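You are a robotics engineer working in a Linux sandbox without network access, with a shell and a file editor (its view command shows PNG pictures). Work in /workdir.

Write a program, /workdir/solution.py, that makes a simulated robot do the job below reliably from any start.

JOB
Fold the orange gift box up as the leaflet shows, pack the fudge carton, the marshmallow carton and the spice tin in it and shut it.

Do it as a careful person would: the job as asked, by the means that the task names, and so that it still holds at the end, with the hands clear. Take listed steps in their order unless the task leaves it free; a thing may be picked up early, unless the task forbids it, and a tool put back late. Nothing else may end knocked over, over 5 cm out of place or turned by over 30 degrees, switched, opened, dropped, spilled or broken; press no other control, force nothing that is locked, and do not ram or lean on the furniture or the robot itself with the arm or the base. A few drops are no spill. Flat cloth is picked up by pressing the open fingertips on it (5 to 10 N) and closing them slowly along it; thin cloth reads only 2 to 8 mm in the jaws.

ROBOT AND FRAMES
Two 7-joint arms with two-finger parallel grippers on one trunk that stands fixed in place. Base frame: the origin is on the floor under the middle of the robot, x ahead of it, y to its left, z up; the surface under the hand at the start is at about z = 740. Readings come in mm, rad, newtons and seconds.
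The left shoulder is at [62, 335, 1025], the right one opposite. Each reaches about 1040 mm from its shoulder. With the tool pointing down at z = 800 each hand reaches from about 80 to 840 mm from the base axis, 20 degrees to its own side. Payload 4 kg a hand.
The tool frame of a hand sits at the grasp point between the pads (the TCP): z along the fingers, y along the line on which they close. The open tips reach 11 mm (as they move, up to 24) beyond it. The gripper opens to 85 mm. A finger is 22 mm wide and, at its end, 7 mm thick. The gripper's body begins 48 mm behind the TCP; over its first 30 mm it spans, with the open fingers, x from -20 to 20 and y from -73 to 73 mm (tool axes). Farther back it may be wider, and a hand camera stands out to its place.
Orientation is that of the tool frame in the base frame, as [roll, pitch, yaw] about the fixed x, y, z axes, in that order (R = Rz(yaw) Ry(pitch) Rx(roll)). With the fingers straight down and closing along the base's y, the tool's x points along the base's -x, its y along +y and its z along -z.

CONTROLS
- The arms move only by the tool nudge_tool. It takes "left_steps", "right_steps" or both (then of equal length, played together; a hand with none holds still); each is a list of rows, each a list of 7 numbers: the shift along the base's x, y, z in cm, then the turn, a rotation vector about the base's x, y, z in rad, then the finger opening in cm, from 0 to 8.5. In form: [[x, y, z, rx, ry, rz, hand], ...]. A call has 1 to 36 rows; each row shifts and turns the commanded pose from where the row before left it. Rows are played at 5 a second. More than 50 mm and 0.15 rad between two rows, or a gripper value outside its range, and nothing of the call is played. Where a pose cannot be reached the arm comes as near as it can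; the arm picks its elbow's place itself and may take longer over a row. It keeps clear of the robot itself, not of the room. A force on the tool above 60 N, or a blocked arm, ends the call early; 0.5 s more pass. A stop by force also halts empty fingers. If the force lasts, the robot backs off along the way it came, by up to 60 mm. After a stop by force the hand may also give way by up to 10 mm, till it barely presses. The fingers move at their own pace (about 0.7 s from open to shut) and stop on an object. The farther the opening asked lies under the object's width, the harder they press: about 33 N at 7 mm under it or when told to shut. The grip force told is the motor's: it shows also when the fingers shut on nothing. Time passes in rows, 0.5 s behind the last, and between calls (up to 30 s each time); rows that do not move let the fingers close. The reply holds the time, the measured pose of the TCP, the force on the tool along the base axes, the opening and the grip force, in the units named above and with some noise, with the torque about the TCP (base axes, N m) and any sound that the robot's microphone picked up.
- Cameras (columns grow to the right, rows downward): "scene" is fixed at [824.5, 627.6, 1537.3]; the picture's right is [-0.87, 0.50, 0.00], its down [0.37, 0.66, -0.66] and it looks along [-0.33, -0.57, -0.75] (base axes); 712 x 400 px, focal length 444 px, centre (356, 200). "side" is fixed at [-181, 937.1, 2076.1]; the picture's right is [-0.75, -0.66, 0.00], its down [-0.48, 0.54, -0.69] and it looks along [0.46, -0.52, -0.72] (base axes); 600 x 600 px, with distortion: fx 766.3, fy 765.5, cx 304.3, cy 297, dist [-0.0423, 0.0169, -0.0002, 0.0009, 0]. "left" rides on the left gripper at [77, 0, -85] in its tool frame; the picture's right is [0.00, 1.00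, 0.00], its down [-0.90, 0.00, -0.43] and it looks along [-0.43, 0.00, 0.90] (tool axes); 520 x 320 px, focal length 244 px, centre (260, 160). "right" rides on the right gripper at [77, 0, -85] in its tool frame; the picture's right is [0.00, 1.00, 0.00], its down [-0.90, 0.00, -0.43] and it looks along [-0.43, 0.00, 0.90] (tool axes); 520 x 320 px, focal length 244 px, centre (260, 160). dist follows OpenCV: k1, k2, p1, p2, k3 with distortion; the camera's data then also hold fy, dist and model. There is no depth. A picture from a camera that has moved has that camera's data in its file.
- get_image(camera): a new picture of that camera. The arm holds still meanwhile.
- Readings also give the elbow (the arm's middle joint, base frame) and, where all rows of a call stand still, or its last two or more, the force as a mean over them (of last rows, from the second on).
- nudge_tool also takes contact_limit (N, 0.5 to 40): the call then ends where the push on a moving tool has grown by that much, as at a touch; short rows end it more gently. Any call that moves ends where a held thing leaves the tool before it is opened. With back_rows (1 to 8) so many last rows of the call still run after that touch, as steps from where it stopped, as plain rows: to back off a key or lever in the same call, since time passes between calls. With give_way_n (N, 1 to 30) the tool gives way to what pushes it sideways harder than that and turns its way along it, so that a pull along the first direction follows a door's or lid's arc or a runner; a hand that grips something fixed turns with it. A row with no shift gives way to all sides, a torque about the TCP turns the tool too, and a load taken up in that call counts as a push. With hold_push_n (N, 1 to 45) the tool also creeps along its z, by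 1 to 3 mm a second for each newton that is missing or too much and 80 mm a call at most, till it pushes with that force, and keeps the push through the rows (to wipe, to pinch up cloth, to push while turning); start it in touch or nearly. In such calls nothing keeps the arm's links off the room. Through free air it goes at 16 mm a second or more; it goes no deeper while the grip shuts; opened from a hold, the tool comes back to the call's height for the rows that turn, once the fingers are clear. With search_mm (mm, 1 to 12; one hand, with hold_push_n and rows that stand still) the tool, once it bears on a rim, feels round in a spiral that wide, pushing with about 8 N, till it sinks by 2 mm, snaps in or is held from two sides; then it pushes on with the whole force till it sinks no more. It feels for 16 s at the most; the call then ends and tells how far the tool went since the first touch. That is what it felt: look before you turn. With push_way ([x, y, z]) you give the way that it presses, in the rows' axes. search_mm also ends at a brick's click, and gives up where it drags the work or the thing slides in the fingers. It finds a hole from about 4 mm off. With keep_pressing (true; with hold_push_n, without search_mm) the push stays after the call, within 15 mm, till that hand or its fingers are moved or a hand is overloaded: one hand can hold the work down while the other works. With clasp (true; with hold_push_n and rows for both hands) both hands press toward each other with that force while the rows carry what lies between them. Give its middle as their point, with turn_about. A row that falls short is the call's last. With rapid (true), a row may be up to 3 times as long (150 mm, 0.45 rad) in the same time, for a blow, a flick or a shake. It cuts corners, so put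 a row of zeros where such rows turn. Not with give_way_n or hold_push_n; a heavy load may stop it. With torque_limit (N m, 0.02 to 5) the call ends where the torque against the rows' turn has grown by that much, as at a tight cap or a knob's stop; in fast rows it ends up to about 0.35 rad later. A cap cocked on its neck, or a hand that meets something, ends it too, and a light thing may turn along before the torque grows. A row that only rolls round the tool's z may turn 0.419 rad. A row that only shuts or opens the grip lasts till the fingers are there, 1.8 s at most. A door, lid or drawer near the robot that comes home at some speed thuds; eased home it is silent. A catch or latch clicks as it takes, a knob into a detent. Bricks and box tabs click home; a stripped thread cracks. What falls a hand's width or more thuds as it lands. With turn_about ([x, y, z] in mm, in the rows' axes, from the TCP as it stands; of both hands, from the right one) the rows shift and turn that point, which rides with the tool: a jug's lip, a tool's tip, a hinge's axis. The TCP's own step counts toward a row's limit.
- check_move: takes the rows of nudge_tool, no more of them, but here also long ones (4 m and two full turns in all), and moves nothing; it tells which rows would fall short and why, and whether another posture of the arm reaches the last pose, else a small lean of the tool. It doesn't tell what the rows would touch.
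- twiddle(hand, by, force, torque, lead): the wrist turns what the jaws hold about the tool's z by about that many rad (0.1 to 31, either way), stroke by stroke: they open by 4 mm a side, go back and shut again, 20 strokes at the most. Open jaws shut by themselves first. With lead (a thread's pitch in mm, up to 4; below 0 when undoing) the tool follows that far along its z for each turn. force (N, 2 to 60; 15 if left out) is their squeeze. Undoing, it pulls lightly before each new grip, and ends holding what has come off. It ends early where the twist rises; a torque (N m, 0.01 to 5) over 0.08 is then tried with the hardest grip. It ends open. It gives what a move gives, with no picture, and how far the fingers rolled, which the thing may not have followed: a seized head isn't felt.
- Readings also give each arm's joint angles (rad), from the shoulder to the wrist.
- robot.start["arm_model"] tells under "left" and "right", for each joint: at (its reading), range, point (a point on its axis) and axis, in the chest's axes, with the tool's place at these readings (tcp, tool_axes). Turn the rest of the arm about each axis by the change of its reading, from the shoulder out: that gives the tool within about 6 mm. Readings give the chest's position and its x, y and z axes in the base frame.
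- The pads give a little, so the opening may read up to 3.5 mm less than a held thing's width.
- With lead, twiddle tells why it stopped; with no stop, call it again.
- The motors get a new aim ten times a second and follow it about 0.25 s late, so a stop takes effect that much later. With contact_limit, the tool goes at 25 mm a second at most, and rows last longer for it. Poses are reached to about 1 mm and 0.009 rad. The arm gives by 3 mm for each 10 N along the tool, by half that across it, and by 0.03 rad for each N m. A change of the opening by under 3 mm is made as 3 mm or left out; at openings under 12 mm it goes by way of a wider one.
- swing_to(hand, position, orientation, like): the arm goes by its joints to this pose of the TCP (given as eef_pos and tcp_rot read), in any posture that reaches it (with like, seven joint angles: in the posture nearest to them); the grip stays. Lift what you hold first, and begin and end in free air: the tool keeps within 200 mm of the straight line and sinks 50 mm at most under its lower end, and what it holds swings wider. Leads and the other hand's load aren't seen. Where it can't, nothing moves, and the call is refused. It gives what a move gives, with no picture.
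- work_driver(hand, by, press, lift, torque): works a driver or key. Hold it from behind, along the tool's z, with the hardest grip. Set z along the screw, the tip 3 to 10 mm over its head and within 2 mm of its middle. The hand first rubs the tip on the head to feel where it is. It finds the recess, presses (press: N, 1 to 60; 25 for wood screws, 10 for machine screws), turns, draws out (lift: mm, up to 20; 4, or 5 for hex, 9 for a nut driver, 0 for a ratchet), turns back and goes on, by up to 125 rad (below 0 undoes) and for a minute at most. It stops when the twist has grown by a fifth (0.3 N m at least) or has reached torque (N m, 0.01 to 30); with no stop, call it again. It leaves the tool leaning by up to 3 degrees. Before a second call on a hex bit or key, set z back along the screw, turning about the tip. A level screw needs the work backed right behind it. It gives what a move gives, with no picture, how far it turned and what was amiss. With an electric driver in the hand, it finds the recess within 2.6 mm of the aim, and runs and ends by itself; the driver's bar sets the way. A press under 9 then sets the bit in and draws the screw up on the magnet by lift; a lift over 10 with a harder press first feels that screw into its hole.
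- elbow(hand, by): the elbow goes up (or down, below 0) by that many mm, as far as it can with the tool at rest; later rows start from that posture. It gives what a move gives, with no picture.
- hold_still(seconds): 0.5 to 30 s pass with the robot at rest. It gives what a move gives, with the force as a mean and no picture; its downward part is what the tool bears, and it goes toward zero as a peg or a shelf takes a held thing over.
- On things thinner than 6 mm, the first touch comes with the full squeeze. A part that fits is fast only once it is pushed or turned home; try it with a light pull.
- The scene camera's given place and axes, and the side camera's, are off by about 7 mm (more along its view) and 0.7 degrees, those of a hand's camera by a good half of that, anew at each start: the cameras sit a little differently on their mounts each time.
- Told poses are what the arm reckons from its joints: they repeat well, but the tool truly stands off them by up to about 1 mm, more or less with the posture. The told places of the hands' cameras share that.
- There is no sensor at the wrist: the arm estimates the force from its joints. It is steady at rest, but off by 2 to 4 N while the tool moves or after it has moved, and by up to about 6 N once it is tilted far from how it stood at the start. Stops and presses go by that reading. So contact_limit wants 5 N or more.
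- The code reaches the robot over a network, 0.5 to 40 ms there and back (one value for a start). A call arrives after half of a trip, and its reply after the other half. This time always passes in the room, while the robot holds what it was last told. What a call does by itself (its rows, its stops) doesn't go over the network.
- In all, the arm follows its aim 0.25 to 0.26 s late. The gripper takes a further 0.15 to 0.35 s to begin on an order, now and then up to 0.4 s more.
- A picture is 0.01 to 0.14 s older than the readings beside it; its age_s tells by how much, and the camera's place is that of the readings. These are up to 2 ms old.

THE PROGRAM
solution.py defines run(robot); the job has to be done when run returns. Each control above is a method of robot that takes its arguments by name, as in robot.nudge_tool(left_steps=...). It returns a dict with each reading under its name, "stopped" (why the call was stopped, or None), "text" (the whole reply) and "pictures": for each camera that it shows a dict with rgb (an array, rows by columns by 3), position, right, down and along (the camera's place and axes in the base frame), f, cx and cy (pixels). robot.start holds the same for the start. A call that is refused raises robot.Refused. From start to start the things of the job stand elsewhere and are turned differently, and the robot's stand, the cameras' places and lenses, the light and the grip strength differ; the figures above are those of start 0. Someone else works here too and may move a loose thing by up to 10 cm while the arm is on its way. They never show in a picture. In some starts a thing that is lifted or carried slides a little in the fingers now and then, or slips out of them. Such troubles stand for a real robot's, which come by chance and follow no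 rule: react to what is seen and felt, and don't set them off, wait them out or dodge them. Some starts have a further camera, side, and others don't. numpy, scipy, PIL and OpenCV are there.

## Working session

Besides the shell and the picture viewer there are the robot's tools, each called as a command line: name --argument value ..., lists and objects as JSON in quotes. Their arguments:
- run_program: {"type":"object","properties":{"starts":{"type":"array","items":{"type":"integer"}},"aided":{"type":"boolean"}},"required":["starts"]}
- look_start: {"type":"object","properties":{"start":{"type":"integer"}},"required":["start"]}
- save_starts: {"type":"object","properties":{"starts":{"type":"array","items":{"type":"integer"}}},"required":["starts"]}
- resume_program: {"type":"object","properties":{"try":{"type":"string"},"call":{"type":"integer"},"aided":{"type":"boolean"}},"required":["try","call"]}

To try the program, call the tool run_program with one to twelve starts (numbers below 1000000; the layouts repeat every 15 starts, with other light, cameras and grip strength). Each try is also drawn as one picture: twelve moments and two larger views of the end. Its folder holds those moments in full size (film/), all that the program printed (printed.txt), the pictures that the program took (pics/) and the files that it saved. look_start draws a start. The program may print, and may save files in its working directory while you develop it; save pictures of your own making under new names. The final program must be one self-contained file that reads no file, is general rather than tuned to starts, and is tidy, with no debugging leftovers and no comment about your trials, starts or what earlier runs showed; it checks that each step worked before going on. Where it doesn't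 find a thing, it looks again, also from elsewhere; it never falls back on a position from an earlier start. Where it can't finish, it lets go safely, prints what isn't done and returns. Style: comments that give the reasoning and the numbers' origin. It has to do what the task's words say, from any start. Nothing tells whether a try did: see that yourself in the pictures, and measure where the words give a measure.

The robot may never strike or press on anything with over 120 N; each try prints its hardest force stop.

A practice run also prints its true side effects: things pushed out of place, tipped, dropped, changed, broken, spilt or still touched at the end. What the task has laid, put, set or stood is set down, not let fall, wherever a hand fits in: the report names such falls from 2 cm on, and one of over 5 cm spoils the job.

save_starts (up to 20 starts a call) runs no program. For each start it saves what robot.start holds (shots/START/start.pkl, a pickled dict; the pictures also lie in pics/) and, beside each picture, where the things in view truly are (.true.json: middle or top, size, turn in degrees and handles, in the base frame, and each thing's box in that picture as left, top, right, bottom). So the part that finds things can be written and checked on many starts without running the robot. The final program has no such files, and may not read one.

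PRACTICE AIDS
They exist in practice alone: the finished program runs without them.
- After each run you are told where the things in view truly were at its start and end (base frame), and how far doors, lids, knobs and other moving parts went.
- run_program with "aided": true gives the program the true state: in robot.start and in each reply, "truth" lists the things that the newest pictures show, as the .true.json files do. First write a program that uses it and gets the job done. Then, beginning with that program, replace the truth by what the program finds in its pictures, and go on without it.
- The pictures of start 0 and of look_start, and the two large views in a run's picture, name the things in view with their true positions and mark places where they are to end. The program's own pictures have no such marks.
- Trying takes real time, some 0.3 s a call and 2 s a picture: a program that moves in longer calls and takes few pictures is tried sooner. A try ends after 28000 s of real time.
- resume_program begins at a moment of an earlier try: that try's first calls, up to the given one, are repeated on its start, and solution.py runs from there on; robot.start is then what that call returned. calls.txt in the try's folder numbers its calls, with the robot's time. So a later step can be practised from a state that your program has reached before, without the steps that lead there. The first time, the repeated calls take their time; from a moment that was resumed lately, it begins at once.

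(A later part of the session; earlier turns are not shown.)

```bash
cd /workdir; ls; wc -l src/*.py; cat src/a_base.py src/b_shape.py
```

```text
__pycache__
dev
pics
runs
shots
solution.py
src
start0
tmp_a.png
   87 src/a_base.py
  103 src/b_shape.py
  222 src/c_see.py
  135 src/d_arms.py
  138 src/e_bench.py
  153 src/f_porter.py
  409 src/g_folder.py
   89 src/h_job.py
 1336 total
import itertools
import math
import re
from collections import namedtuple
from functools import partial

import cv2
import numpy as np
from scipy.spatial.transform import Rotation

TABLE = 740.0                      # height of the table top, from the task
RIGHT, LEFT = 1, -1                # a hand's number is also the sign that mirrors its moves
NAME = {RIGHT: "right", LEFT: "left"}
SHOULDER = {hand: np.array([62, -335 * hand, 1025]) for hand in NAME}
U, V, Z = np.eye(3)                # box axes: to the right, toward the lid, up

# A waypoint of a hand. pace is the most that it moves in one row, in mm; the robot allows 50.
Way = namedtuple("Way", "position turn opening pace", defaults=[45])


class Trouble(Exception):
    """A step did not give what it should."""


def sin(deg):
    return math.sin(math.radians(deg))


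def cos(deg):
    return math.cos(math.radians(deg))


def wrap(deg, period=360):
    return (deg + period / 2) % period - period / 2


def norm(vector):
    return float(np.linalg.norm(vector))


def rot(axis, deg):
    """Matrix of a turn about a unit axis."""
    x, y, z = axis
    cross = np.array([[0, -z, y], [z, 0, -x], [-y, x, 0]])
    return np.eye(3) + sin(deg) * cross + (1 - cos(deg)) * cross @ cross


def tip_length(opening):
    """How far the fingertips stand beyond the TCP: 24 mm shut, 11 mm open, on a 57 mm link."""
    return 24 - math.sqrt(57 ** 2 - 6 ** 2) + math.sqrt(57 ** 2 - (opening / 2 - 6) ** 2)


def attitude(camera=180, out=0, near=0):
    """Orientation of the right hand in box axes, starting from fingers straight down.

    camera: where its camera stands (0 lid side, 90 inner side, 180 front, -90 outer side).
    out, near: how far its body leans to its own side and toward the front, in degrees.
    """
    return rot(U, near) @ rot(V, out) @ rot(Z, camera) @ np.column_stack([V, U, -Z])


class Frame:
    """A place and heading on the table; with yaw -90, v points away from the robot."""

    def __init__(self, x, y, yaw=-90.0):
        self.origin, self.yaw, self.axes = np.array([x, y, TABLE]), yaw, rot(Z, yaw)

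    def world(self, point):
        return self.origin + np.asarray(point, float) @ self.axes.T

    def local(self, point):
        return (np.asarray(point, float) - self.origin) @ self.axes

    def pose(self, hand, tip, turn, opening=0, finger=0, pace=45):
        """Waypoint that puts the fingertips at tip. It is written for the right hand and mirrored
        for the left. finger = 1 or -1 puts the pad on that side of the tool's y there instead."""
        tcp = np.asarray(tip, float) - turn @ [0, finger * opening / 2, tip_length(opening)]
        mirror = np.diag([hand, 1.0, 1.0])
        return Way(self.world(mirror @ tcp), self.axes @ mirror @ turn @ np.diag([1.0, hand, 1.0]), opening, pace)

    def moved(self, u=0.0, v=0.0, turn=0.0):
        return Frame(*self.world((u, v, 0))[:2], self.yaw + turn)

    def gap(self, other):
        """How far two places of the box differ at its side walls, in mm."""
        return max(norm(self.world(p) - other.world(p)) for p in (100 * U, -100 * U))


# ---------------------------------------------------------------------------------------------
# The shapes of the things. The blank is measured flat, in mm, from the middle of its floor.

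CARD = 3.0                         # thickness; every crease turns about the card's mid-plane
HALF_DEPTH = 61.5                  # middle of the floor to the front and back creases
LID_CREASE, TUCK_CREASE = 119.6, 239.2
EAR_CREASE, WING_CREASE = 95.0, 87.0
SIDE_CREASE, TOP_CREASE, INNER_CREASE = 98.2, 156.4, 163.2


def both_ways(half, flip):
    return half + [tuple(np.multiply(point, flip)) for point in reversed(half)]


def blank_panels():
    """name: (panel it hangs on, point and axis of its crease, convex pieces of its outline).
    Panels that come in pairs are named (panel, side)."""
    def wide(*half):
        return both_ways(list(half), (-1, 1))

    def deep(*half):
        return both_ways(list(half), (1, -1))

    panels = {
        "floor": (None, 0 * U, U, [wide((SIDE_CREASE, -HALF_DEPTH), (SIDE_CREASE, HALF_DEPTH))]),
        "front": ("floor", -HALF_DEPTH * V, -U, [wide((EAR_CREASE, -119.3), (EAR_CREASE, -HALF_DEPTH))]),
        "back": ("floor", HALF_DEPTH * V, U, [wide((EAR_CREASE, HALF_DEPTH), (EAR_CREASE, LID_CREASE))]),
        "lid": ("back", LID_CREASE * V, U, [wide((WING_CREASE, LID_CREASE), (WING_CREASE, TUCK_CREASE))]),
        "tuck": ("lid", TUCK_CREASE * V, U, [wide((82, TUCK_CREASE), (82, 272), (77, 285), (64, 290.5))]),
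    }
    ear = [(EAR_CREASE, 64), (148, 64), (151.8, 68), (151.8, 101), (127, 114.7), (EAR_CREASE, 117.5)]
    wing = [(WING_CREASE, 121), (100, 125.5), (110, 133), (124, 151.5), (135.4, 172), (135.4, 215), (WING_CREASE, 232.5)]
    tab = [(218, 22), (221.6, 23), (221.6, 43), (218, 44)]
    pairs = {
        "front ear": ("front", EAR_CREASE, [np.multiply(ear, (1, -1))]),
        "back ear": ("back", EAR_CREASE, [ear]),
        "wing": ("lid", WING_CREASE, [wing]),
        "outer": ("floor", SIDE_CREASE, [deep((SIDE_CREASE, HALF_DEPTH), (TOP_CREASE, HALF_DEPTH))]),
        "top": ("outer", TOP_CREASE, [deep((TOP_CREASE, 58), (INNER_CREASE, 58))]),
        "inner": ("top", INNER_CREASE, [deep((INNER_CREASE, 58), (218.8, 55.2)), tab, np.multiply(tab, (1, -1))]),
    }
    for side, (name, (parent, crease, pieces)) in itertools.product((RIGHT, LEFT), pairs.items()):
        panels[name, side] = ((parent, side) if parent in pairs else parent, side * crease * U, -side * V,
                              [np.multiply(piece, (side, 1)) for piece in pieces])
    return panels


def prism(outline, height):
    return np.array([(*point, z) for z in (0, height) for point in outline], float)


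PANELS = blank_panels()
CREASES = list(PANELS)[1:]
SLABS = {name: [prism(piece, CARD) for piece in panel[3]] for name, panel in PANELS.items()}
DOTS = {name: [np.array([(u, v, CARD / 2) for u in range(-210, 211, 20) for v in range(-110, 291, 20)
                         if cv2.pointPolygonTest(np.float32(panel[3][0]), (u, v), False) > 0]).reshape(-1, 3)]
        for name, panel in PANELS.items()}


def box_solid(state, shapes=SLABS):
    """Convex pieces of the box in the base frame, or with DOTS points spread evenly over it.
    state = x, y, yaw and the angles of CREASES."""
    frame = Frame(*state[:3])
    placed = {"floor": (frame.axes, frame.origin)}
    for name, angle in zip(CREASES, state[3:]):
        parent, point, axis, _ = PANELS[name]
        (turn, shift), own, point = placed[parent], rot(axis, angle), point + CARD / 2 * Z
        placed[name] = turn @ own, shift + turn @ (point - own @ point)
    return [slab @ turn.T + shift for name, (turn, shift) in placed.items() for slab in shapes[name]]


class Item:
    """A thing to pack. Sizes are length, width and height as it lies; place is x, y, yaw and the
    height of its underside over the table."""

    def __init__(self, name, colour, size, is_round=False):
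        self.name, self.colour, self.size, self.is_round = name, colour, size, is_round
        self.upright = size, is_round
        self.place, self.handled = None, False

    def ways_to_lie(self):
        """As it is meant to or, if it may have slipped from the fingers, on its side."""
        (length, width, height), _ = self.upright
        return [self.upright] + [((length, height, width), False)] * self.handled

    def solid(self):
        return item_solid(self.place, self.size, self.is_round)[0]


def item_solid(place, size, is_round):
    if is_round:
        outline = [(cos(a), sin(a)) for a in range(0, 360, 15)]
    else:
        outline = [(1, 1), (-1, 1), (-1, -1), (1, -1)]
    return [Frame(*place[:3]).world(prism(np.multiply(outline, size[:2]) / 2, size[2])) + place[3] * Z]


def clearance(first, second):
    """Gap between two convex shapes seen from above, below zero where they overlap."""
    ways = np.array([(cos(a), sin(a)) for a in range(0, 360, 5)]).T
    return float(((first[:, :2] @ ways).min(0) - (second[:, :2] @ ways).max(0)).max())
```

```bash
cd /workdir; cat src/c_see.py
```

```text
# ---------------------------------------------------------------------------------------------
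# Seeing. A shape is found by moving its model until its outline covers its colour in the pictures.

def square(size):
    return np.ones((size, size), np.uint8)


def grown(mask, pixels):
    return cv2.dilate(mask.astype(np.uint8), square(2 * pixels + 1)) > 0


class Eye:
    """What is learnt about a hand's camera: its colour cast and how it sits on its mount."""

    def __init__(self):
        self.white = None
        self.mount = np.zeros(6)   # shift (mm) and turn (degrees) in the camera's own axes


class View:
    """A picture of a hand's camera, sorted into colours.
    hidden: balls (centre, radius) that cover those parts of the robot that are not black."""

    def __init__(self, picture, eye, hidden=()):
        self.eye, self.f, self.centre = eye, picture["f"], np.array([picture["cx"], picture["cy"]])
        self.told_place = np.array(picture["position"], float)
        self.told_axes = np.column_stack([picture[k] for k in ("right", "down", "along")])
        rgb = np.asarray(picture["rgb"], np.float32) + 2      # the 2 keeps ratios sane in black
        self.shape = rgb.shape[:2]
        if eye.white is None:      # the first picture shows mostly bare table, which is grey
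            pale = rgb[(rgb.min(2) > 0.6 * rgb.max(2)) & (rgb.max(2) > 90)]
            eye.white = np.median(pale, axis=0)
        self.rgb = rgb / eye.white
        red, green, blue = cv2.GaussianBlur(self.rgb, (0, 0), 0.7).transpose(2, 0, 1)
        # Against the table's grey, (green + blue) / red is under 1.0 on the card, in light and in
        # shade, and over 1.16 on the wooden floor, which is the nearest colour in the room.
        self.orange = (green + blue < 1.08 * red) & (green > 1.15 * blue) & (red > 0.12)
        self.green = (green > 1.25 * red) & (green > 1.12 * blue) & (green > 0.12)
        self.purple = (blue > 1.4 * green) & (red > 1.1 * green) & (blue > 0.15)
        self.black = (np.maximum(red, np.maximum(green, blue)) < 0.33) & ~(self.orange | self.green | self.purple)
        self.wood = (green + blue < 1.65 * red) & (green > 1.1 * blue) & ~(self.orange | self.black | self.green)
        self.bare = (green + blue > 1.7 * red) & (abs(green - blue) < 0.2 * green) & (red > 0.4) & ~self.green
        self.robot = np.zeros(self.shape, np.uint8)
        for point, radius in hidden:
            depth = (point - self.told_place) @ self.told_axes[:, 2]
            if depth > radius:
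                ring = point + radius * BALL
                cv2.fillConvexPoly(self.robot, cv2.convexHull(self.project(ring).astype(np.int32)), 1)
        self.robot = self.robot > 0
        self.card = self.cover(self.orange), ~grown(self.black | self.green | self.purple | self.robot, 2)

    def cover(self, mask):
        """The share of each pixel that the thing covers, from how its colour mixes with the
        background's along the mask's border. It places an outline to a fraction of a pixel."""
        inner, outer = ~grown(~mask, 1), ~grown(mask, 2)
        counts = [cv2.blur(part.astype(np.float32), (9, 9)) for part in (inner, outer)]
        thing, ground = (cv2.blur(self.rgb * part[..., None], (9, 9)) / (count[..., None] + 1e-6)
                         for part, count in zip((inner, outer), counts))
        share = ((self.rgb - ground) * (thing - ground)).sum(2) / (((thing - ground) ** 2).sum(2) + 1e-6)
        mixed = ~inner & ~outer & (np.minimum(*counts) > 0.03)
        return np.where(mixed, share.clip(0, 1), mask).astype(np.float32)

    def camera(self):
        mount = self.eye.mount
        return (self.told_place + self.told_axes @ mount[:3],
                self.told_axes @ Rotation.from_rotvec(mount[3:], degrees=True).as_matrix())

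    def project(self, points):
        place, axes = self.camera()
        seen = (points - place) @ axes
        return (self.centre + self.f * seen[..., :2] / np.maximum(seen[..., 2:], 10)).clip(-4000, 4000)

    def read(self, mask, points):
        """A mask's values at points of the room; zero where the picture doesn't show them."""
        column, row = np.moveaxis(self.project(points), -1, 0)
        shown = (column >= 0) & (column < self.shape[1]) & (row >= 0) & (row < self.shape[0])
        return shown * mask[row.astype(int) * shown, column.astype(int) * shown]

    def ground(self, pixels, height=0.0):
        """Where the rays of these pixels meet a level plane that high over the table."""
        place, axes = self.camera()
        pixels = np.asarray(pixels, float)
        rays = np.concatenate([(pixels - self.centre) / self.f, np.ones_like(pixels[..., :1])], -1) @ axes.T
        return place + rays * (TABLE + height - place[2]) / np.minimum(rays[..., 2:], -1e-3)

    def paint(self, pieces, fine=4):
        """The picture that convex pieces would give, drawn fine times as sharp and averaged."""
        height, width = self.shape
        canvas = np.zeros((int(height * fine), int(width * fine)), np.uint8)
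        for piece in pieces:
            corners = ((self.project(piece) * fine - 0.5) * 16).astype(np.int32)
            cv2.fillConvexPoly(canvas, cv2.convexHull(corners), 255, shift=4)
        if fine > 1:
            canvas = cv2.resize(canvas, (width, height), interpolation=cv2.INTER_AREA)
        return canvas.astype(np.float32) / 255


BALL = np.array([np.divide(d, norm(d)) for d in itertools.product((-1, 0, 1), repeat=3) if any(d)])


def sample(image, pixels):
    pixels = (pixels - 0.5).astype(np.float32)
    return cv2.remap(image, pixels[..., 0], pixels[..., 1], cv2.INTER_LINEAR)


def outline_errors(view, target, pieces, reach):
    """Points every 5 pixels round the model's outline, and how far outside each the real one lies.
    Gives: the two corners that a point lies between, its share of the way, its normal, its error."""
    (cover, known), painted = target, view.paint(pieces)
    corners, first, edges = view.project(np.vstack(pieces)), 0, []
    for piece in pieces:
        ring = first + cv2.convexHull(corners[first:first + len(piece)].astype(np.float32), returnPoints=False)[:, 0]
        first += len(piece)
        for a, b in zip(ring, np.roll(ring, -1)):
            count = min(round(norm(corners[b] - corners[a]) / 5), 150)
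            edges += [(a, b, (k + 0.5) / count) for k in range(count)]
    a, b, share = (np.array(column) for column in zip(*edges or [(0, 1, 0.5)]))
    along = corners[b] - corners[a]
    points = corners[a] + share[:, None] * along
    normals = along[:, ::-1] * (1, -1) / np.linalg.norm(along, axis=1, keepdims=True).clip(1e-6)
    known = known.astype(np.float32)
    keep = (sample(painted, (points + 2 * normals)[:, None])[:, 0] < 0.2) & (sample(known, points[:, None])[:, 0] > 0.9)
    across = points[:, None] + np.arange(-reach, reach + 1)[:, None] * normals[:, None]
    errors = sample((cover - painted) * known, across).sum(1)
    return a[keep], b[keep], share[keep, None], normals[keep], errors[keep]


def fit(solid, expected, spread, sights, start=None, eyes=(), reaches=(14, 14, 14, 7, 7, 7, 3, 3, 3, 3)):
    """Gauss-Newton fit of a shape's state to (view, target) pairs, held loosely to what is expected.
    The mounts of the eyes named are fitted along with it; the task puts their error at about
    4 mm and 0.4 degrees. Gives the state and the share of the outline that fits."""
    size = len(expected)
    expected = np.concatenate([expected, np.zeros(6 * len(eyes))])
    spread = np.concatenate([spread, np.tile([3, 3, 5, 0.3, 0.3, 0.3], len(eyes))])
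    state = np.concatenate([expected[:size] if start is None else start, *(eye.mount for eye in eyes)])
    free = np.flatnonzero(spread)

    def place(values):
        for eye, mount in zip(eyes, values[size:].reshape(-1, 6)):
            eye.mount = mount
        pieces = solid(values[:size])
        corners = np.vstack(pieces)
        return pieces, [view.project(corners) for view, _ in sights]

    for reach in reaches:
        moved = [place(state + 0.01 * np.eye(len(state))[k])[1] for k in free]
        pieces, pixels = place(state)
        rows, errors = [], []
        for k, (view, target) in enumerate(sights):
            slope = np.stack([(m[k] - pixels[k]) / 0.01 for m in moved], -1)
            a, b, share, normals, error = outline_errors(view, target, pieces, reach)
            rows.append(np.einsum("ni,nij->nj", normals, slope[a] + share[..., None] * (slope[b] - slope[a])))
            errors.append(error)
        rows, errors = np.vstack(rows), np.concatenate(errors)
        weight = 1 / (1 + (errors / (0.35 * reach)) ** 2) / (reach / 3) ** 2   # outliers count little
        matrix = rows.T * weight @ rows + np.diag(spread[free] ** -2.0)
        state[free] += np.linalg.solve(matrix, rows.T @ (weight * errors) + (expected - state)[free] / spread[free] ** 2)
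    place(state)
    return state[:size], float((abs(errors) < 1.5).sum() / max(len(errors), 1))


def mismatch(pieces, sights):
    """Number of pixels in which model and pictures disagree."""
    return sum(float((abs(cover - view.paint(pieces, 1)) * known).sum()) for view, (cover, known) in sights)


def box_guesses(state, views, reach, swing):
    """The few states, up to reach mm and swing degrees from this one, that put most of the box on orange."""
    points = np.vstack(box_solid([0, 0, 0, *state[3:]], DOTS))
    steps = np.arange(-reach, reach + 1, 15)
    shifts = np.array([(state[0] + x, state[1] + y, 0) for x in steps for y in steps])
    guesses = []
    for yaw in state[2] + np.arange(-swing, swing + 1, 7.5):
        spots = shifts[:, None] + points @ rot(Z, yaw).T
        score = sum(view.read(np.where(view.orange, 1, -1) * view.card[1], spots).sum(1) for view in views)
        guesses.append((score.max(), np.array([*shifts[score.argmax(), :2], yaw, *state[3:]])))
    return [guess for _, guess in sorted(guesses, key=lambda pair: -pair[0])[:4]]


def table_edge(views):
    """The table's near edge, as a frame on it: the line with floor before it and table behind."""
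    across, ahead = np.meshgrid(np.arange(-300, 301, 6.0), np.arange(200, 700, 1.0))
    best = 0, None
    for yaw in np.arange(-96, -83.9, 0.5):
        spots = np.stack([ahead + across * cos(yaw), across * sin(yaw), 0 * ahead + TABLE], -1)
        votes = 0
        for view in views:
            floor, table = (view.read(mask & ~view.robot, spots) for mask in (view.wood, view.bare))
            votes = votes + sum((floor[8 - k:-8 - k] & table[8 + k:len(table) - 8 + k]).sum(1) for k in (2, 4, 8))
        if votes.max() > best[0]:
            best = votes.max(), Frame(ahead[8 + votes.argmax(), 0], 0, yaw)
    return best[1] if best[0] > 100 else None


def item_sightings(item, view, base, allowed):
    """Every blob of the item's colour and about its size, as (how well its outline fits, place, way it lies).
    base(point) is the height of what lies under a point; allowed(point) says where to look at all."""
    mask = getattr(view, item.colour)
    count, labels, boxes, centres = cv2.connectedComponentsWithStats((mask | view.robot).astype(np.uint8))
    sightings = []
    for label in range(1, count):
        blob, middle = labels == label, view.ground(centres[label], 20)
        pixel = norm(middle - view.told_place) / view.f                # mm to a pixel there
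        if not allowed(middle) or not 700 < boxes[label, 4] * pixel ** 2 < 12000 or (blob & view.robot).any():
            continue
        # Print and glare leave holes in the colour, but all three things are convex.
        hull = cv2.fillConvexPoly(np.zeros(view.shape, np.uint8), cv2.convexHull(cv2.findNonZero(blob.astype(np.uint8))), 1) > 0
        if item.colour == "black" and (hull & view.orange).sum() < 0.005 * hull.sum():
            continue                                                   # the fudge is lettered in orange
        if hull[[0, -1]].any() or hull[:, [0, -1]].any():
            continue
        sights = [(view, (hull.astype(np.float32), np.ones(view.shape, bool)))]
        for handicap, lie in zip((0, 0.04), item.ways_to_lie()):
            def solid(place, lie=lie):
                return item_solid(place, *lie)
            guess = min(([*middle[:2], yaw, base(middle)] for yaw in range(0, 180, 15)),
                        key=lambda place: mismatch(solid(place), sights))
            place = fit(solid, guess, [30, 30, 0 if lie[1] else 30, 0], sights, reaches=(7, 7, 4, 4, 3))[0]
            sightings.append((1 - mismatch(solid(place), sights) / hull.sum() - handicap, place, lie))
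    return sightings
```

```bash
cd /workdir; cat src/d_arms.py src/e_bench.py
```

```text
# ---------------------------------------------------------------------------------------------
# Moving.

def lean_and_roll(hand, turn):
    """An orientation as the lean of the fingers from straight down (a level rotation vector) and the
    camera's bearing, in degrees. The wrist can't roll through 210, so the bearing is cut there."""
    axis = np.cross(-Z, turn[:, 2])
    lean = axis / max(norm(axis), 1e-9) * math.degrees(math.atan2(norm(axis), -turn[2, 2]))
    camera = Rotation.from_rotvec(-lean, degrees=True).apply(turn[:, 0])
    return np.array([*lean[:2], wrap(hand * math.degrees(math.atan2(camera[1], camera[0])) - 30) + 30])


def rows_needed(hand, first, last):
    """At most 8 degrees a row; the robot allows 8.6."""
    change = lean_and_roll(hand, last.turn) - lean_and_roll(hand, first.turn)
    return max(1, math.ceil(max(norm(last.position - first.position) / last.pace,
                                (norm(change[:2]) + abs(change[2])) / 8.3) - 1e-6))


def between(hand, first, last, share):
    *lean, roll = (1 - share) * lean_and_roll(hand, first.turn) + share * lean_and_roll(hand, last.turn)
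    turn = Rotation.from_rotvec([*lean, 0], degrees=True).as_matrix() @ rot(Z, hand * roll) @ np.diag([1, -1, -1])
    return Way(first.position + share * (last.position - first.position), turn,
               first.opening + share * (last.opening - first.opening))


def shifted(way, shift, pace=45):
    return way._replace(position=way.position + shift, pace=pace)


def backed(way, distance, pace=45):
    """The same waypoint, drawn back along the fingers."""
    return shifted(way, -distance * way.turn[:, 2], pace)


def in_reach(hand, way):
    """By the arm's model the wrist is 310 mm behind the TCP and 235 to 735 mm from the shoulder.
    Near both ends the joints run fast, so some of that is left unused."""
    return 310 < norm(backed(way, 310).position - SHOULDER[hand]) < 705


class Arms:
    """Plays waypoints as rows, and keeps track of the pose that each hand has been told."""

    def __init__(self, robot):
        self.robot, self.reply, self.clicks = robot, robot.start, 0
        self.aim = {hand: self.measured(hand) for hand in NAME}

    def call(self, control, **arguments):
        try:
            self.reply = {**self.reply, **getattr(self.robot, control)(**arguments)}   # a picture brings no readings
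        except self.robot.Refused as refusal:
            raise Trouble(f"{control} was refused: {refusal}") from refusal
        self.clicks += sum(line.count("click") for line in self.reply["text"].splitlines() if "heard" in line)
        return self.reply

    def reading(self, hand, name):
        return np.array(self.reply[f"{NAME[hand]}_{name}"], float)

    def measured(self, hand):
        turn = Rotation.from_euler("xyz", self.reading(hand, "tcp_rot")).as_matrix()
        return Way(self.reading(hand, "eef_pos"), turn, float(self.reading(hand, "opening")))

    def adopt(self, hand):
        """After a stop the robot takes the measured pose as the commanded one."""
        self.aim[hand] = self.measured(hand)._replace(opening=self.aim[hand].opening)

    def move(self, paths, feel=None, carrying=False):
        """paths: the waypoints of one hand or both; both hands pass their n-th ones together.
        With feel (N) the move ends at a touch, and gives True."""
        plan, last = [], dict(self.aim)
        for index in range(max(map(len, paths.values()))):
            goal = {**last, **{hand: path[min(index, len(path) - 1)] for hand, path in paths.items()}}
            count = max(rows_needed(hand, last[hand], goal[hand]) for hand in paths)
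            plan += [{hand: between(hand, last[hand], goal[hand], (k + 1) / count) for hand in NAME} for k in range(count)]
            last = goal
        hands = list(paths)
        while plan:
            steps = {f"{NAME[hand]}_steps": [self.row(hand, ways[hand]) for ways in plan[:36]] for hand in hands}
            reply = self.call("nudge_tool", **steps, **({"contact_limit": feel} if feel else {}))
            if not reply["stopped"] and "short by" not in reply["text"]:
                plan = plan[36:]
                continue
            for hand in NAME:
                self.adopt(hand)
            why = reply["stopped"] or "a pose is out of reach"
            if "left the tool" in why and not carrying:
                # Card that slides off a finger counts as a lost load. Go on, and let a hand that
                # was pressing press again.
                plan, hands = plan[int(re.search(r"row (\d+)", why).group(1)) - 1:], list(NAME)
            elif feel and reply["stopped"] and "left the tool" not in why:
                return True
            else:
                raise Trouble(why)
        return False

    def row(self, hand, way):
        """The row that leads from the hand's aim to a waypoint, cut down to what a row may do."""
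        aim = self.aim[hand]
        shift, turn = way.position - aim.position, Rotation.from_matrix(way.turn @ aim.turn.T).as_rotvec()
        shift, turn = shift / max(1, norm(shift) / 49.5), turn / max(1, norm(turn) / 0.149)
        self.aim[hand] = Way(aim.position + shift, Rotation.from_rotvec(turn).as_matrix() @ aim.turn, way.opening)
        return [*(shift / 10).tolist(), *turn.tolist(), float(np.clip(way.opening / 10, 0, 8.5))]

    def go(self, hand, *path, **options):
        return self.move({hand: path}, **options)

    def grip(self, hand, opening):
        """Sets the fingers, and gives the opening that they come to."""
        self.go(hand, self.aim[hand]._replace(opening=opening))
        return self.measured(hand).opening

    def wait(self, seconds):
        self.call("hold_still", seconds=seconds)

    def swing(self, hand, way):
        """By the joints into the posture with the elbow up, from which all later poses can be reached."""
        self.call("swing_to", hand=NAME[hand], position=way.position.tolist(),
                  orientation=Rotation.from_matrix(way.turn).as_euler("xyz").tolist(),
                  like=[-0.2, 0.3, -0.5, 1.4, 0.1, 1.5, 2.8])
        self.aim[hand] = way._replace(opening=self.aim[hand].opening)

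    def balls(self, hand):
        """Balls that cover what this hand's camera may see of the robot: all pads, and the other arm."""
        balls = []
        for owner in NAME:
            position, turn, opening, _ = self.measured(owner)
            balls += [(position + turn @ (0, side * (opening / 2 + 4), tip_length(opening) - back), 15)
                      for side in (1, -1) for back in (6, 18, 30, 42)]
        position, turn, _, _ = self.measured(-hand)
        wrist = position - 310 * turn[:, 2]
        links = [position + turn @ (77, 0, -90), *np.linspace(position - 75 * turn[:, 2], wrist, 8),
                 *np.linspace(wrist, self.reading(-hand, "elbow"), 8)]
        return balls + [(point, 55) for point in links]

# ---------------------------------------------------------------------------------------------
# Keeping track of the table and the things on it.

ROOM = Frame(0, 0)
# Places for both hands to look down from: y to the hand's own side, x, height, camera's bearing.
# The first three show the blank from three sides, which tells the cameras' mounts from its place.
VANTAGES = [(260, 470, 320, 180), (170, 570, 260, 0), (190, 550, 270, -90),
            (330, 600, 290, 90), (470, 560, 290, 90), (160, 470, 300, 0)]


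class Bench:
    def __init__(self, robot):
        self.arms = Arms(robot)
        self.eyes = {hand: Eye() for hand in NAME}
        self.items = [Item("fudge carton", "black", (70, 42, 30)), Item("marshmallow carton", "green", (60, 42, 32)),
                      Item("spice tin", "purple", (49, 49, 32), is_round=True)]
        self.box = None                            # frame in the middle of the box's floor
        self.angles = dict.fromkeys(CREASES, 0.0)
        self.edge = None                           # frame on the table's near edge
        self.overviews = []

    def state(self, box=None):
        box = box or self.box
        return np.array([*box.origin[:2], box.yaw, *self.angles.values()])

    def view(self, hand):
        picture = self.arms.call("get_image", camera=NAME[hand])["pictures"][NAME[hand]]
        return View(picture, self.eyes[hand], self.arms.balls(hand))

    def overview(self, y, x, height, camera):
        self.arms.move({hand: [ROOM.pose(hand, (y, x, height), attitude(camera))] for hand in NAME})
        self.overviews += [self.view(hand) for hand in NAME]

    def survey(self):
        """Finds the flat blank and the table's edge, and with them how the cameras sit."""
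        def swing(*hands):
            for hand in hands:
                self.arms.swing(hand, ROOM.pose(hand, VANTAGES[0][:3], attitude(VANTAGES[0][3])))

        try:
            swing(RIGHT, LEFT)
        except Trouble:            # the left hand may have stood in the right one's way
            swing(LEFT, RIGHT)
        for count, vantage in enumerate(VANTAGES):
            self.overview(*vantage)
            if count < 2:
                continue
            views = self.overviews[-6:]
            sights, spread = [(view, view.card) for view in views], [50, 50, 20] + [0] * len(CREASES)
            guesses = box_guesses(self.state(Frame(560, 0)), views[:4], 240, 180)
            guess = min((fit(box_solid, guess, spread, sights, reaches=(14,) * 4)[0] for guess in guesses),
                        key=lambda state: mismatch(box_solid(state), sights))
            state, share = fit(box_solid, guess, spread, sights, eyes=self.eyes.values())
            # Seen from before the table, its front face would pass for its top.
            edge = table_edge([view for view in self.overviews if view.told_place[0] > 530])
            if share > 0.85 and edge:
                self.box, self.edge = Frame(*state[:3]), edge
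                return
            for eye in self.eyes.values():
                eye.mount = np.zeros(6)
        raise Trouble("the flat box and the table's edge were not both seen")

    def post(self, hand, camera=None):
        """Where a hand waits and watches: on its own side, above the open lid (232 mm)."""
        if camera is None:
            camera = lean_and_roll(hand, self.arms.aim[hand].turn)[2]
        camera = np.clip(camera, -90, 150)         # as far as the wrist rolls there
        middle = Frame(*np.clip(self.box.origin[:2], (330, -120), (600, 120)))
        return middle.pose(hand, (170, 0, 246), attitude(camera, 35))

    def look(self, cameras, folded=()):
        """Sends hands to their posts, as {hand: camera's bearing or None}, and finds the box anew.
        The creases in folded may stand at any angle."""
        for other in (None, 0, 130):
            self.arms.move({hand: [self.post(hand, camera if other is None else other)] for hand, camera in cameras.items()})
            for hand in cameras:   # in free air the hand is where it was told, whatever a stop has changed
                if norm(self.arms.measured(hand).position - self.arms.aim[hand].position) > 3:
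                    self.arms.adopt(hand)
            if self.locate([self.view(hand) for hand in cameras], folded):
                if other is not None:
                    self.arms.move({hand: [self.post(hand, camera)] for hand, camera in cameras.items()})
                return
        raise Trouble("the box was not recognised")

    def locate(self, views, folded=()):
        """Fits place and creases of the box to these views; False if no fit explains them."""
        sights, expected = [(view, view.card) for view in views], self.state()
        # An unbroken crease stays flat; a broken one creeps and is moved by its neighbours.
        spread = [30, 30, 10] + [20 if name in folded else 6 if angle > 10 else 1.5 for name, angle in self.angles.items()]

        def refined(state):
            state = fit(box_solid, expected, spread, sights, state, reaches=(14, 14, 7, 7))[0]
            for k in (3 + CREASES.index(name) for name in folded):
                options = [np.where(np.arange(len(state)) == k, angle, state) for angle in (state[k], *range(0, 121, 15))]
                state = min(options, key=lambda option: mismatch(box_solid(option), sights) + abs(option[k] - expected[k]))
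            return fit(box_solid, expected, spread, sights, state, reaches=(7, 7, 7, 3, 3, 3))

        state, share = refined(expected)
        if share < 0.75:           # somebody may have moved it
            fits = [(state, share)] + [refined(guess) for guess in box_guesses(expected, views, 135, 45)]
            state, share = min(fits, key=lambda result: mismatch(box_solid(result[0]), sights))
        self.report(state, share)
        if share > 0.55:
            self.box, self.angles = Frame(*state[:3]), dict(zip(CREASES, state[3:]))
        return share > 0.55

    def report(self, state, share):
        pass

    def lies_at(self, goal, depth, turn):
        u, v, _ = goal.local(self.box.origin)
        return abs(u) < 25 and abs(v) < depth and abs(wrap(self.box.yaw - goal.yaw)) < turn

    def in_box(self, point):
        u, v, _ = self.box.local(point)
        return abs(u) < SIDE_CREASE and abs(v) < HALF_DEPTH

    def sight(self, item, views, least=0.6):
        """Takes the item's place from the view that shows it best; False if none does."""
        def on_table(point):       # the leaflet stands 470 mm or more behind the edge
            u, v, _ = self.edge.local(point)
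            return abs(u) < 620 and 0 < v < 470

        score, place, lie = max((sighting for view in views for sighting in item_sightings(
            item, view, lambda point: CARD * self.in_box(point), on_table)), key=lambda sighting: sighting[0], default=(0, 0, 0))
        if score > least:
            item.place, (item.size, item.is_round) = place, lie
        return score > least

    def search(self, item):
        """Looks from one place after another until the item shows."""
        self.arms.move({hand: [self.post(hand)] for hand in NAME})
        for vantage in VANTAGES[3:] + VANTAGES[:3]:
            self.overview(*vantage)
            if self.sight(item, self.overviews[-2:], 0.68):
                return
        raise Trouble(f"the {item.name} was not found")
```

```bash
cd /workdir; cat src/f_porter.py
```

```text
# ---------------------------------------------------------------------------------------------
# Carrying the things to be packed.

SQUEEZE = 8                        # mm under a thing's width, which gives the full grip
# The leaning hands need the table free this far to each side of the box while they fold it.
AISLE = {RIGHT: 385, LEFT: 335}


def footprint(way, beyond):
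    """Corners of the fingers' ends, with so much added to each side of the opening."""
    half = way.opening / 2 + beyond
    return np.array([way.position + way.turn @ corner for corner in itertools.product((-11, 11), (-half, half), (-15, 20))])


class Porter(Bench):
    load = None                    # the hand that carries something

    def fingers_fit(self, way, item):
        """A finger is 13 mm thick at the height of a carton and 25 mm at that of a wall."""
        walls = [piece for piece in box_solid(self.state()) if piece[:, 2].min() < TABLE + 40 < piece[:, 2].max()]
        return (all(clearance(footprint(way, 13), other.solid()) > 1 for other in self.items if other is not item)
                and all(clearance(footprint(way, 25), wall) > 0 for wall in walls))

    def grasps(self, item, place, any_way):
        """Ways to grip the item if it lies at place, best first, as (hand, waypoint, width in the jaws).
        To pack it the hand must be upright and across its width; any_way allows others."""
        x, y, yaw, base = place
        length, width, _ = item.size
        hand = RIGHT if y < self.edge.origin[1] else LEFT
        arm = math.degrees(math.atan2(hand * (y - SHOULDER[hand][1]), x - SHOULDER[hand][0]))   # the arm's own bearing
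        for lean in (0, 15, 30, 45) if any_way else (0,):
            # A leaning hand has its camera on the upper side; an upright one starts near the roll for packing.
            roll = arm if lean else arm + 50
            sides = [(hand * (roll + off), width) for off in (0, -45, 45, -85)] if item.is_round else \
                [(yaw, width)] + [(yaw + 90, length)] * any_way
            for (bearing, span), room in itertools.product(sides, (24, 12)):
                turn = attitude(wrap(hand * bearing - roll, 180) + roll) @ rot(V, lean)
                way = backed(Frame(x, y).pose(hand, (0, 0, base + 22), turn, span), -10)._replace(opening=min(85, span + room))
                if in_reach(hand, way) and in_reach(hand, shifted(way, 90 * Z)) and self.fingers_fit(way, item):
                    yield hand, way, span

    def take(self, item, height, any_way=False):
        """Grips the item and lifts it so high. It may be moved while the hand is on its way, so the
        hand goes down only when its own camera shows it right below. Gives hand, waypoint and width."""
        seen_by = None
        for _ in range(6):
            hand, way, span = next(self.grasps(item, item.place, any_way), (None,) * 3)
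            if not hand:
                raise Trouble(f"there is no way to grip the {item.name}")
            hover = backed(way, 110)._replace(opening=85)
            if seen_by == hand and rows_needed(hand, self.arms.aim[hand], hover._replace(pace=12)) == 1:
                break
            self.arms.move({hand: [hover], -hand: [self.post(-hand)]})
            view, seen_by = self.view(hand), hand
            for other in self.items:
                if not self.sight(other, [view], 0.7) and other is item:
                    self.search(item)
                    seen_by = None
        else:
            raise Trouble(f"the {item.name} was not seen twice in one place")
        self.arms.go(hand, backed(way, 40))
        if self.arms.go(hand, way, feel=10):
            raise Trouble(f"the fingers met something on their way down to the {item.name}")
        item.handled = True
        if not span - 5.5 < self.arms.grip(hand, span - SQUEEZE) < span + 3:
            raise Trouble(f"the {item.name} is not squarely between the fingers")
        self.load, way = hand, way._replace(opening=span - SQUEEZE)
        self.carry(hand, shifted(way, height * Z, pace=25))
        return hand, way, span

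    def carry(self, hand, *path, feel=None):
        """Empty jaws close to what was asked, which is well under the thing's width."""
        touched = self.arms.go(hand, *path, feel=feel, carrying=True)
        if self.arms.measured(hand).opening < self.arms.aim[hand].opening + 2:
            raise Trouble("the load has slipped from the fingers")
        return touched

    def set_down(self, hand, way, opening):
        """Lowers the load until it stands, which is at way or a little above if it has slid."""
        self.carry(hand, shifted(way, -4 * Z, pace=3), feel=6)
        if self.arms.measured(hand).position[2] > way.position[2] + 18:
            raise Trouble("something is in the way of the load")
        self.arms.grip(hand, opening)
        self.load = None

    def out_of_the_way(self, item, place):
        """True where the item would lie clear of the blank's way and the hands', ready to be packed."""
        u, v, _ = self.edge.local((*place[:2], 0))
        blank = np.vstack(box_solid(self.state()))
        track = np.vstack([blank, blank + self.edge.world((0, 120, 0)) - self.box.origin])
        return (abs(u) > AISLE[np.sign(u) or 1] and clearance(item_solid(place, item.size, item.is_round)[0], track) > 25
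                and any(self.grasps(item, place, any_way=False)))

    def parking_place(self, item, hand, way):
        """The nearest free place out of the way, on table that has been seen bare."""
        spots = [self.edge.world((hand * u, v, 0)) for u in range(AISLE[hand] + 15, 520, 15) for v in range(80, 400, 20)]
        disc = np.array([(reach * cos(a), reach * sin(a), 0) for reach in (20, 60) for a in range(0, 360, 45)])
        for spot in sorted(spots, key=lambda spot: norm(spot[:2] - item.place[:2])):
            place = np.array([*spot[:2], item.place[2], 0])
            points = [point for point in spot + disc if norm(point[:2] - item.place[:2]) > 60]
            if (all(norm(spot[:2] - other.place[:2]) > 115 for other in self.items if other is not item)
                    and all(any(view.read(view.bare, point) for view in self.overviews) for point in points)
                    and in_reach(hand, shifted(way, (place - item.place)[[0, 1, 3]])) and self.out_of_the_way(item, place)):
                return place
        raise Trouble(f"there is no free place for the {item.name}")

    def park(self, item):
        hand, way, span = self.take(item, 50, any_way=True)
        place = self.parking_place(item, hand, way)
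        way = shifted(way, (place - item.place)[[0, 1, 3]])
        self.carry(hand, shifted(way, 50 * Z, pace=35), shifted(way, 20 * Z))
        self.set_down(hand, way, min(85, span + 20))
        item.place = place
        self.arms.go(hand, backed(self.arms.aim[hand], 110))

    def clear_table(self):
        """Moves the things to be packed aside. One that another hems in has its turn after that one."""
        for item in self.items:
            if item.place is None and not self.sight(item, self.overviews, 0.68):
                self.search(item)
        for _ in range(6):
            waiting = [item for item in self.items if not self.out_of_the_way(item, item.place)]
            if not waiting:
                return
            self.park(max(waiting, key=lambda item: any(self.grasps(item, item.place, any_way=True))))
        raise Trouble("the table could not be cleared")

    def pack(self, item, lowered_at, pushed_to, v, camera):
        """Puts the item on the box's floor at u = lowered_at and slides it to pushed_to."""
        if not any(self.grasps(item, item.place, any_way=False)):
            self.park(item)
        hand, _, span = self.take(item, 80)

        def at(u, z, pace=45):
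            way = self.box.pose(hand, (hand * u, v, CARD + 12 + z), attitude(camera), span, pace=pace)
            return way._replace(opening=span - SQUEEZE)

        # The roll is done out to the side, where the camera can't meet the lid.
        if not self.in_box((*item.place[:2], 0)):
            self.carry(hand, at(hand * 250, 78))
        self.carry(hand, at(lowered_at, 78, 35))
        if self.carry(hand, at(lowered_at, 14), feel=8):
            raise Trouble(f"the {item.name} met something on its way into the box")
        self.carry(hand, at(pushed_to, 14, 10))
        self.set_down(hand, at(pushed_to, 0), span + 5)
        item.place = np.array([*self.box.world((pushed_to, v, 0))[:2], self.box.yaw + 90, CARD])
        released = self.arms.aim[hand]
        self.arms.go(hand, shifted(released, 30 * Z, 15), shifted(released, 100 * Z), shifted(released, 115 * Z)._replace(opening=85))
        view = self.view(hand)
        for other in self.items:
            if not self.sight(other, [view]) and other is item:
                raise Trouble(f"the {item.name} is not seen where it was put")
```

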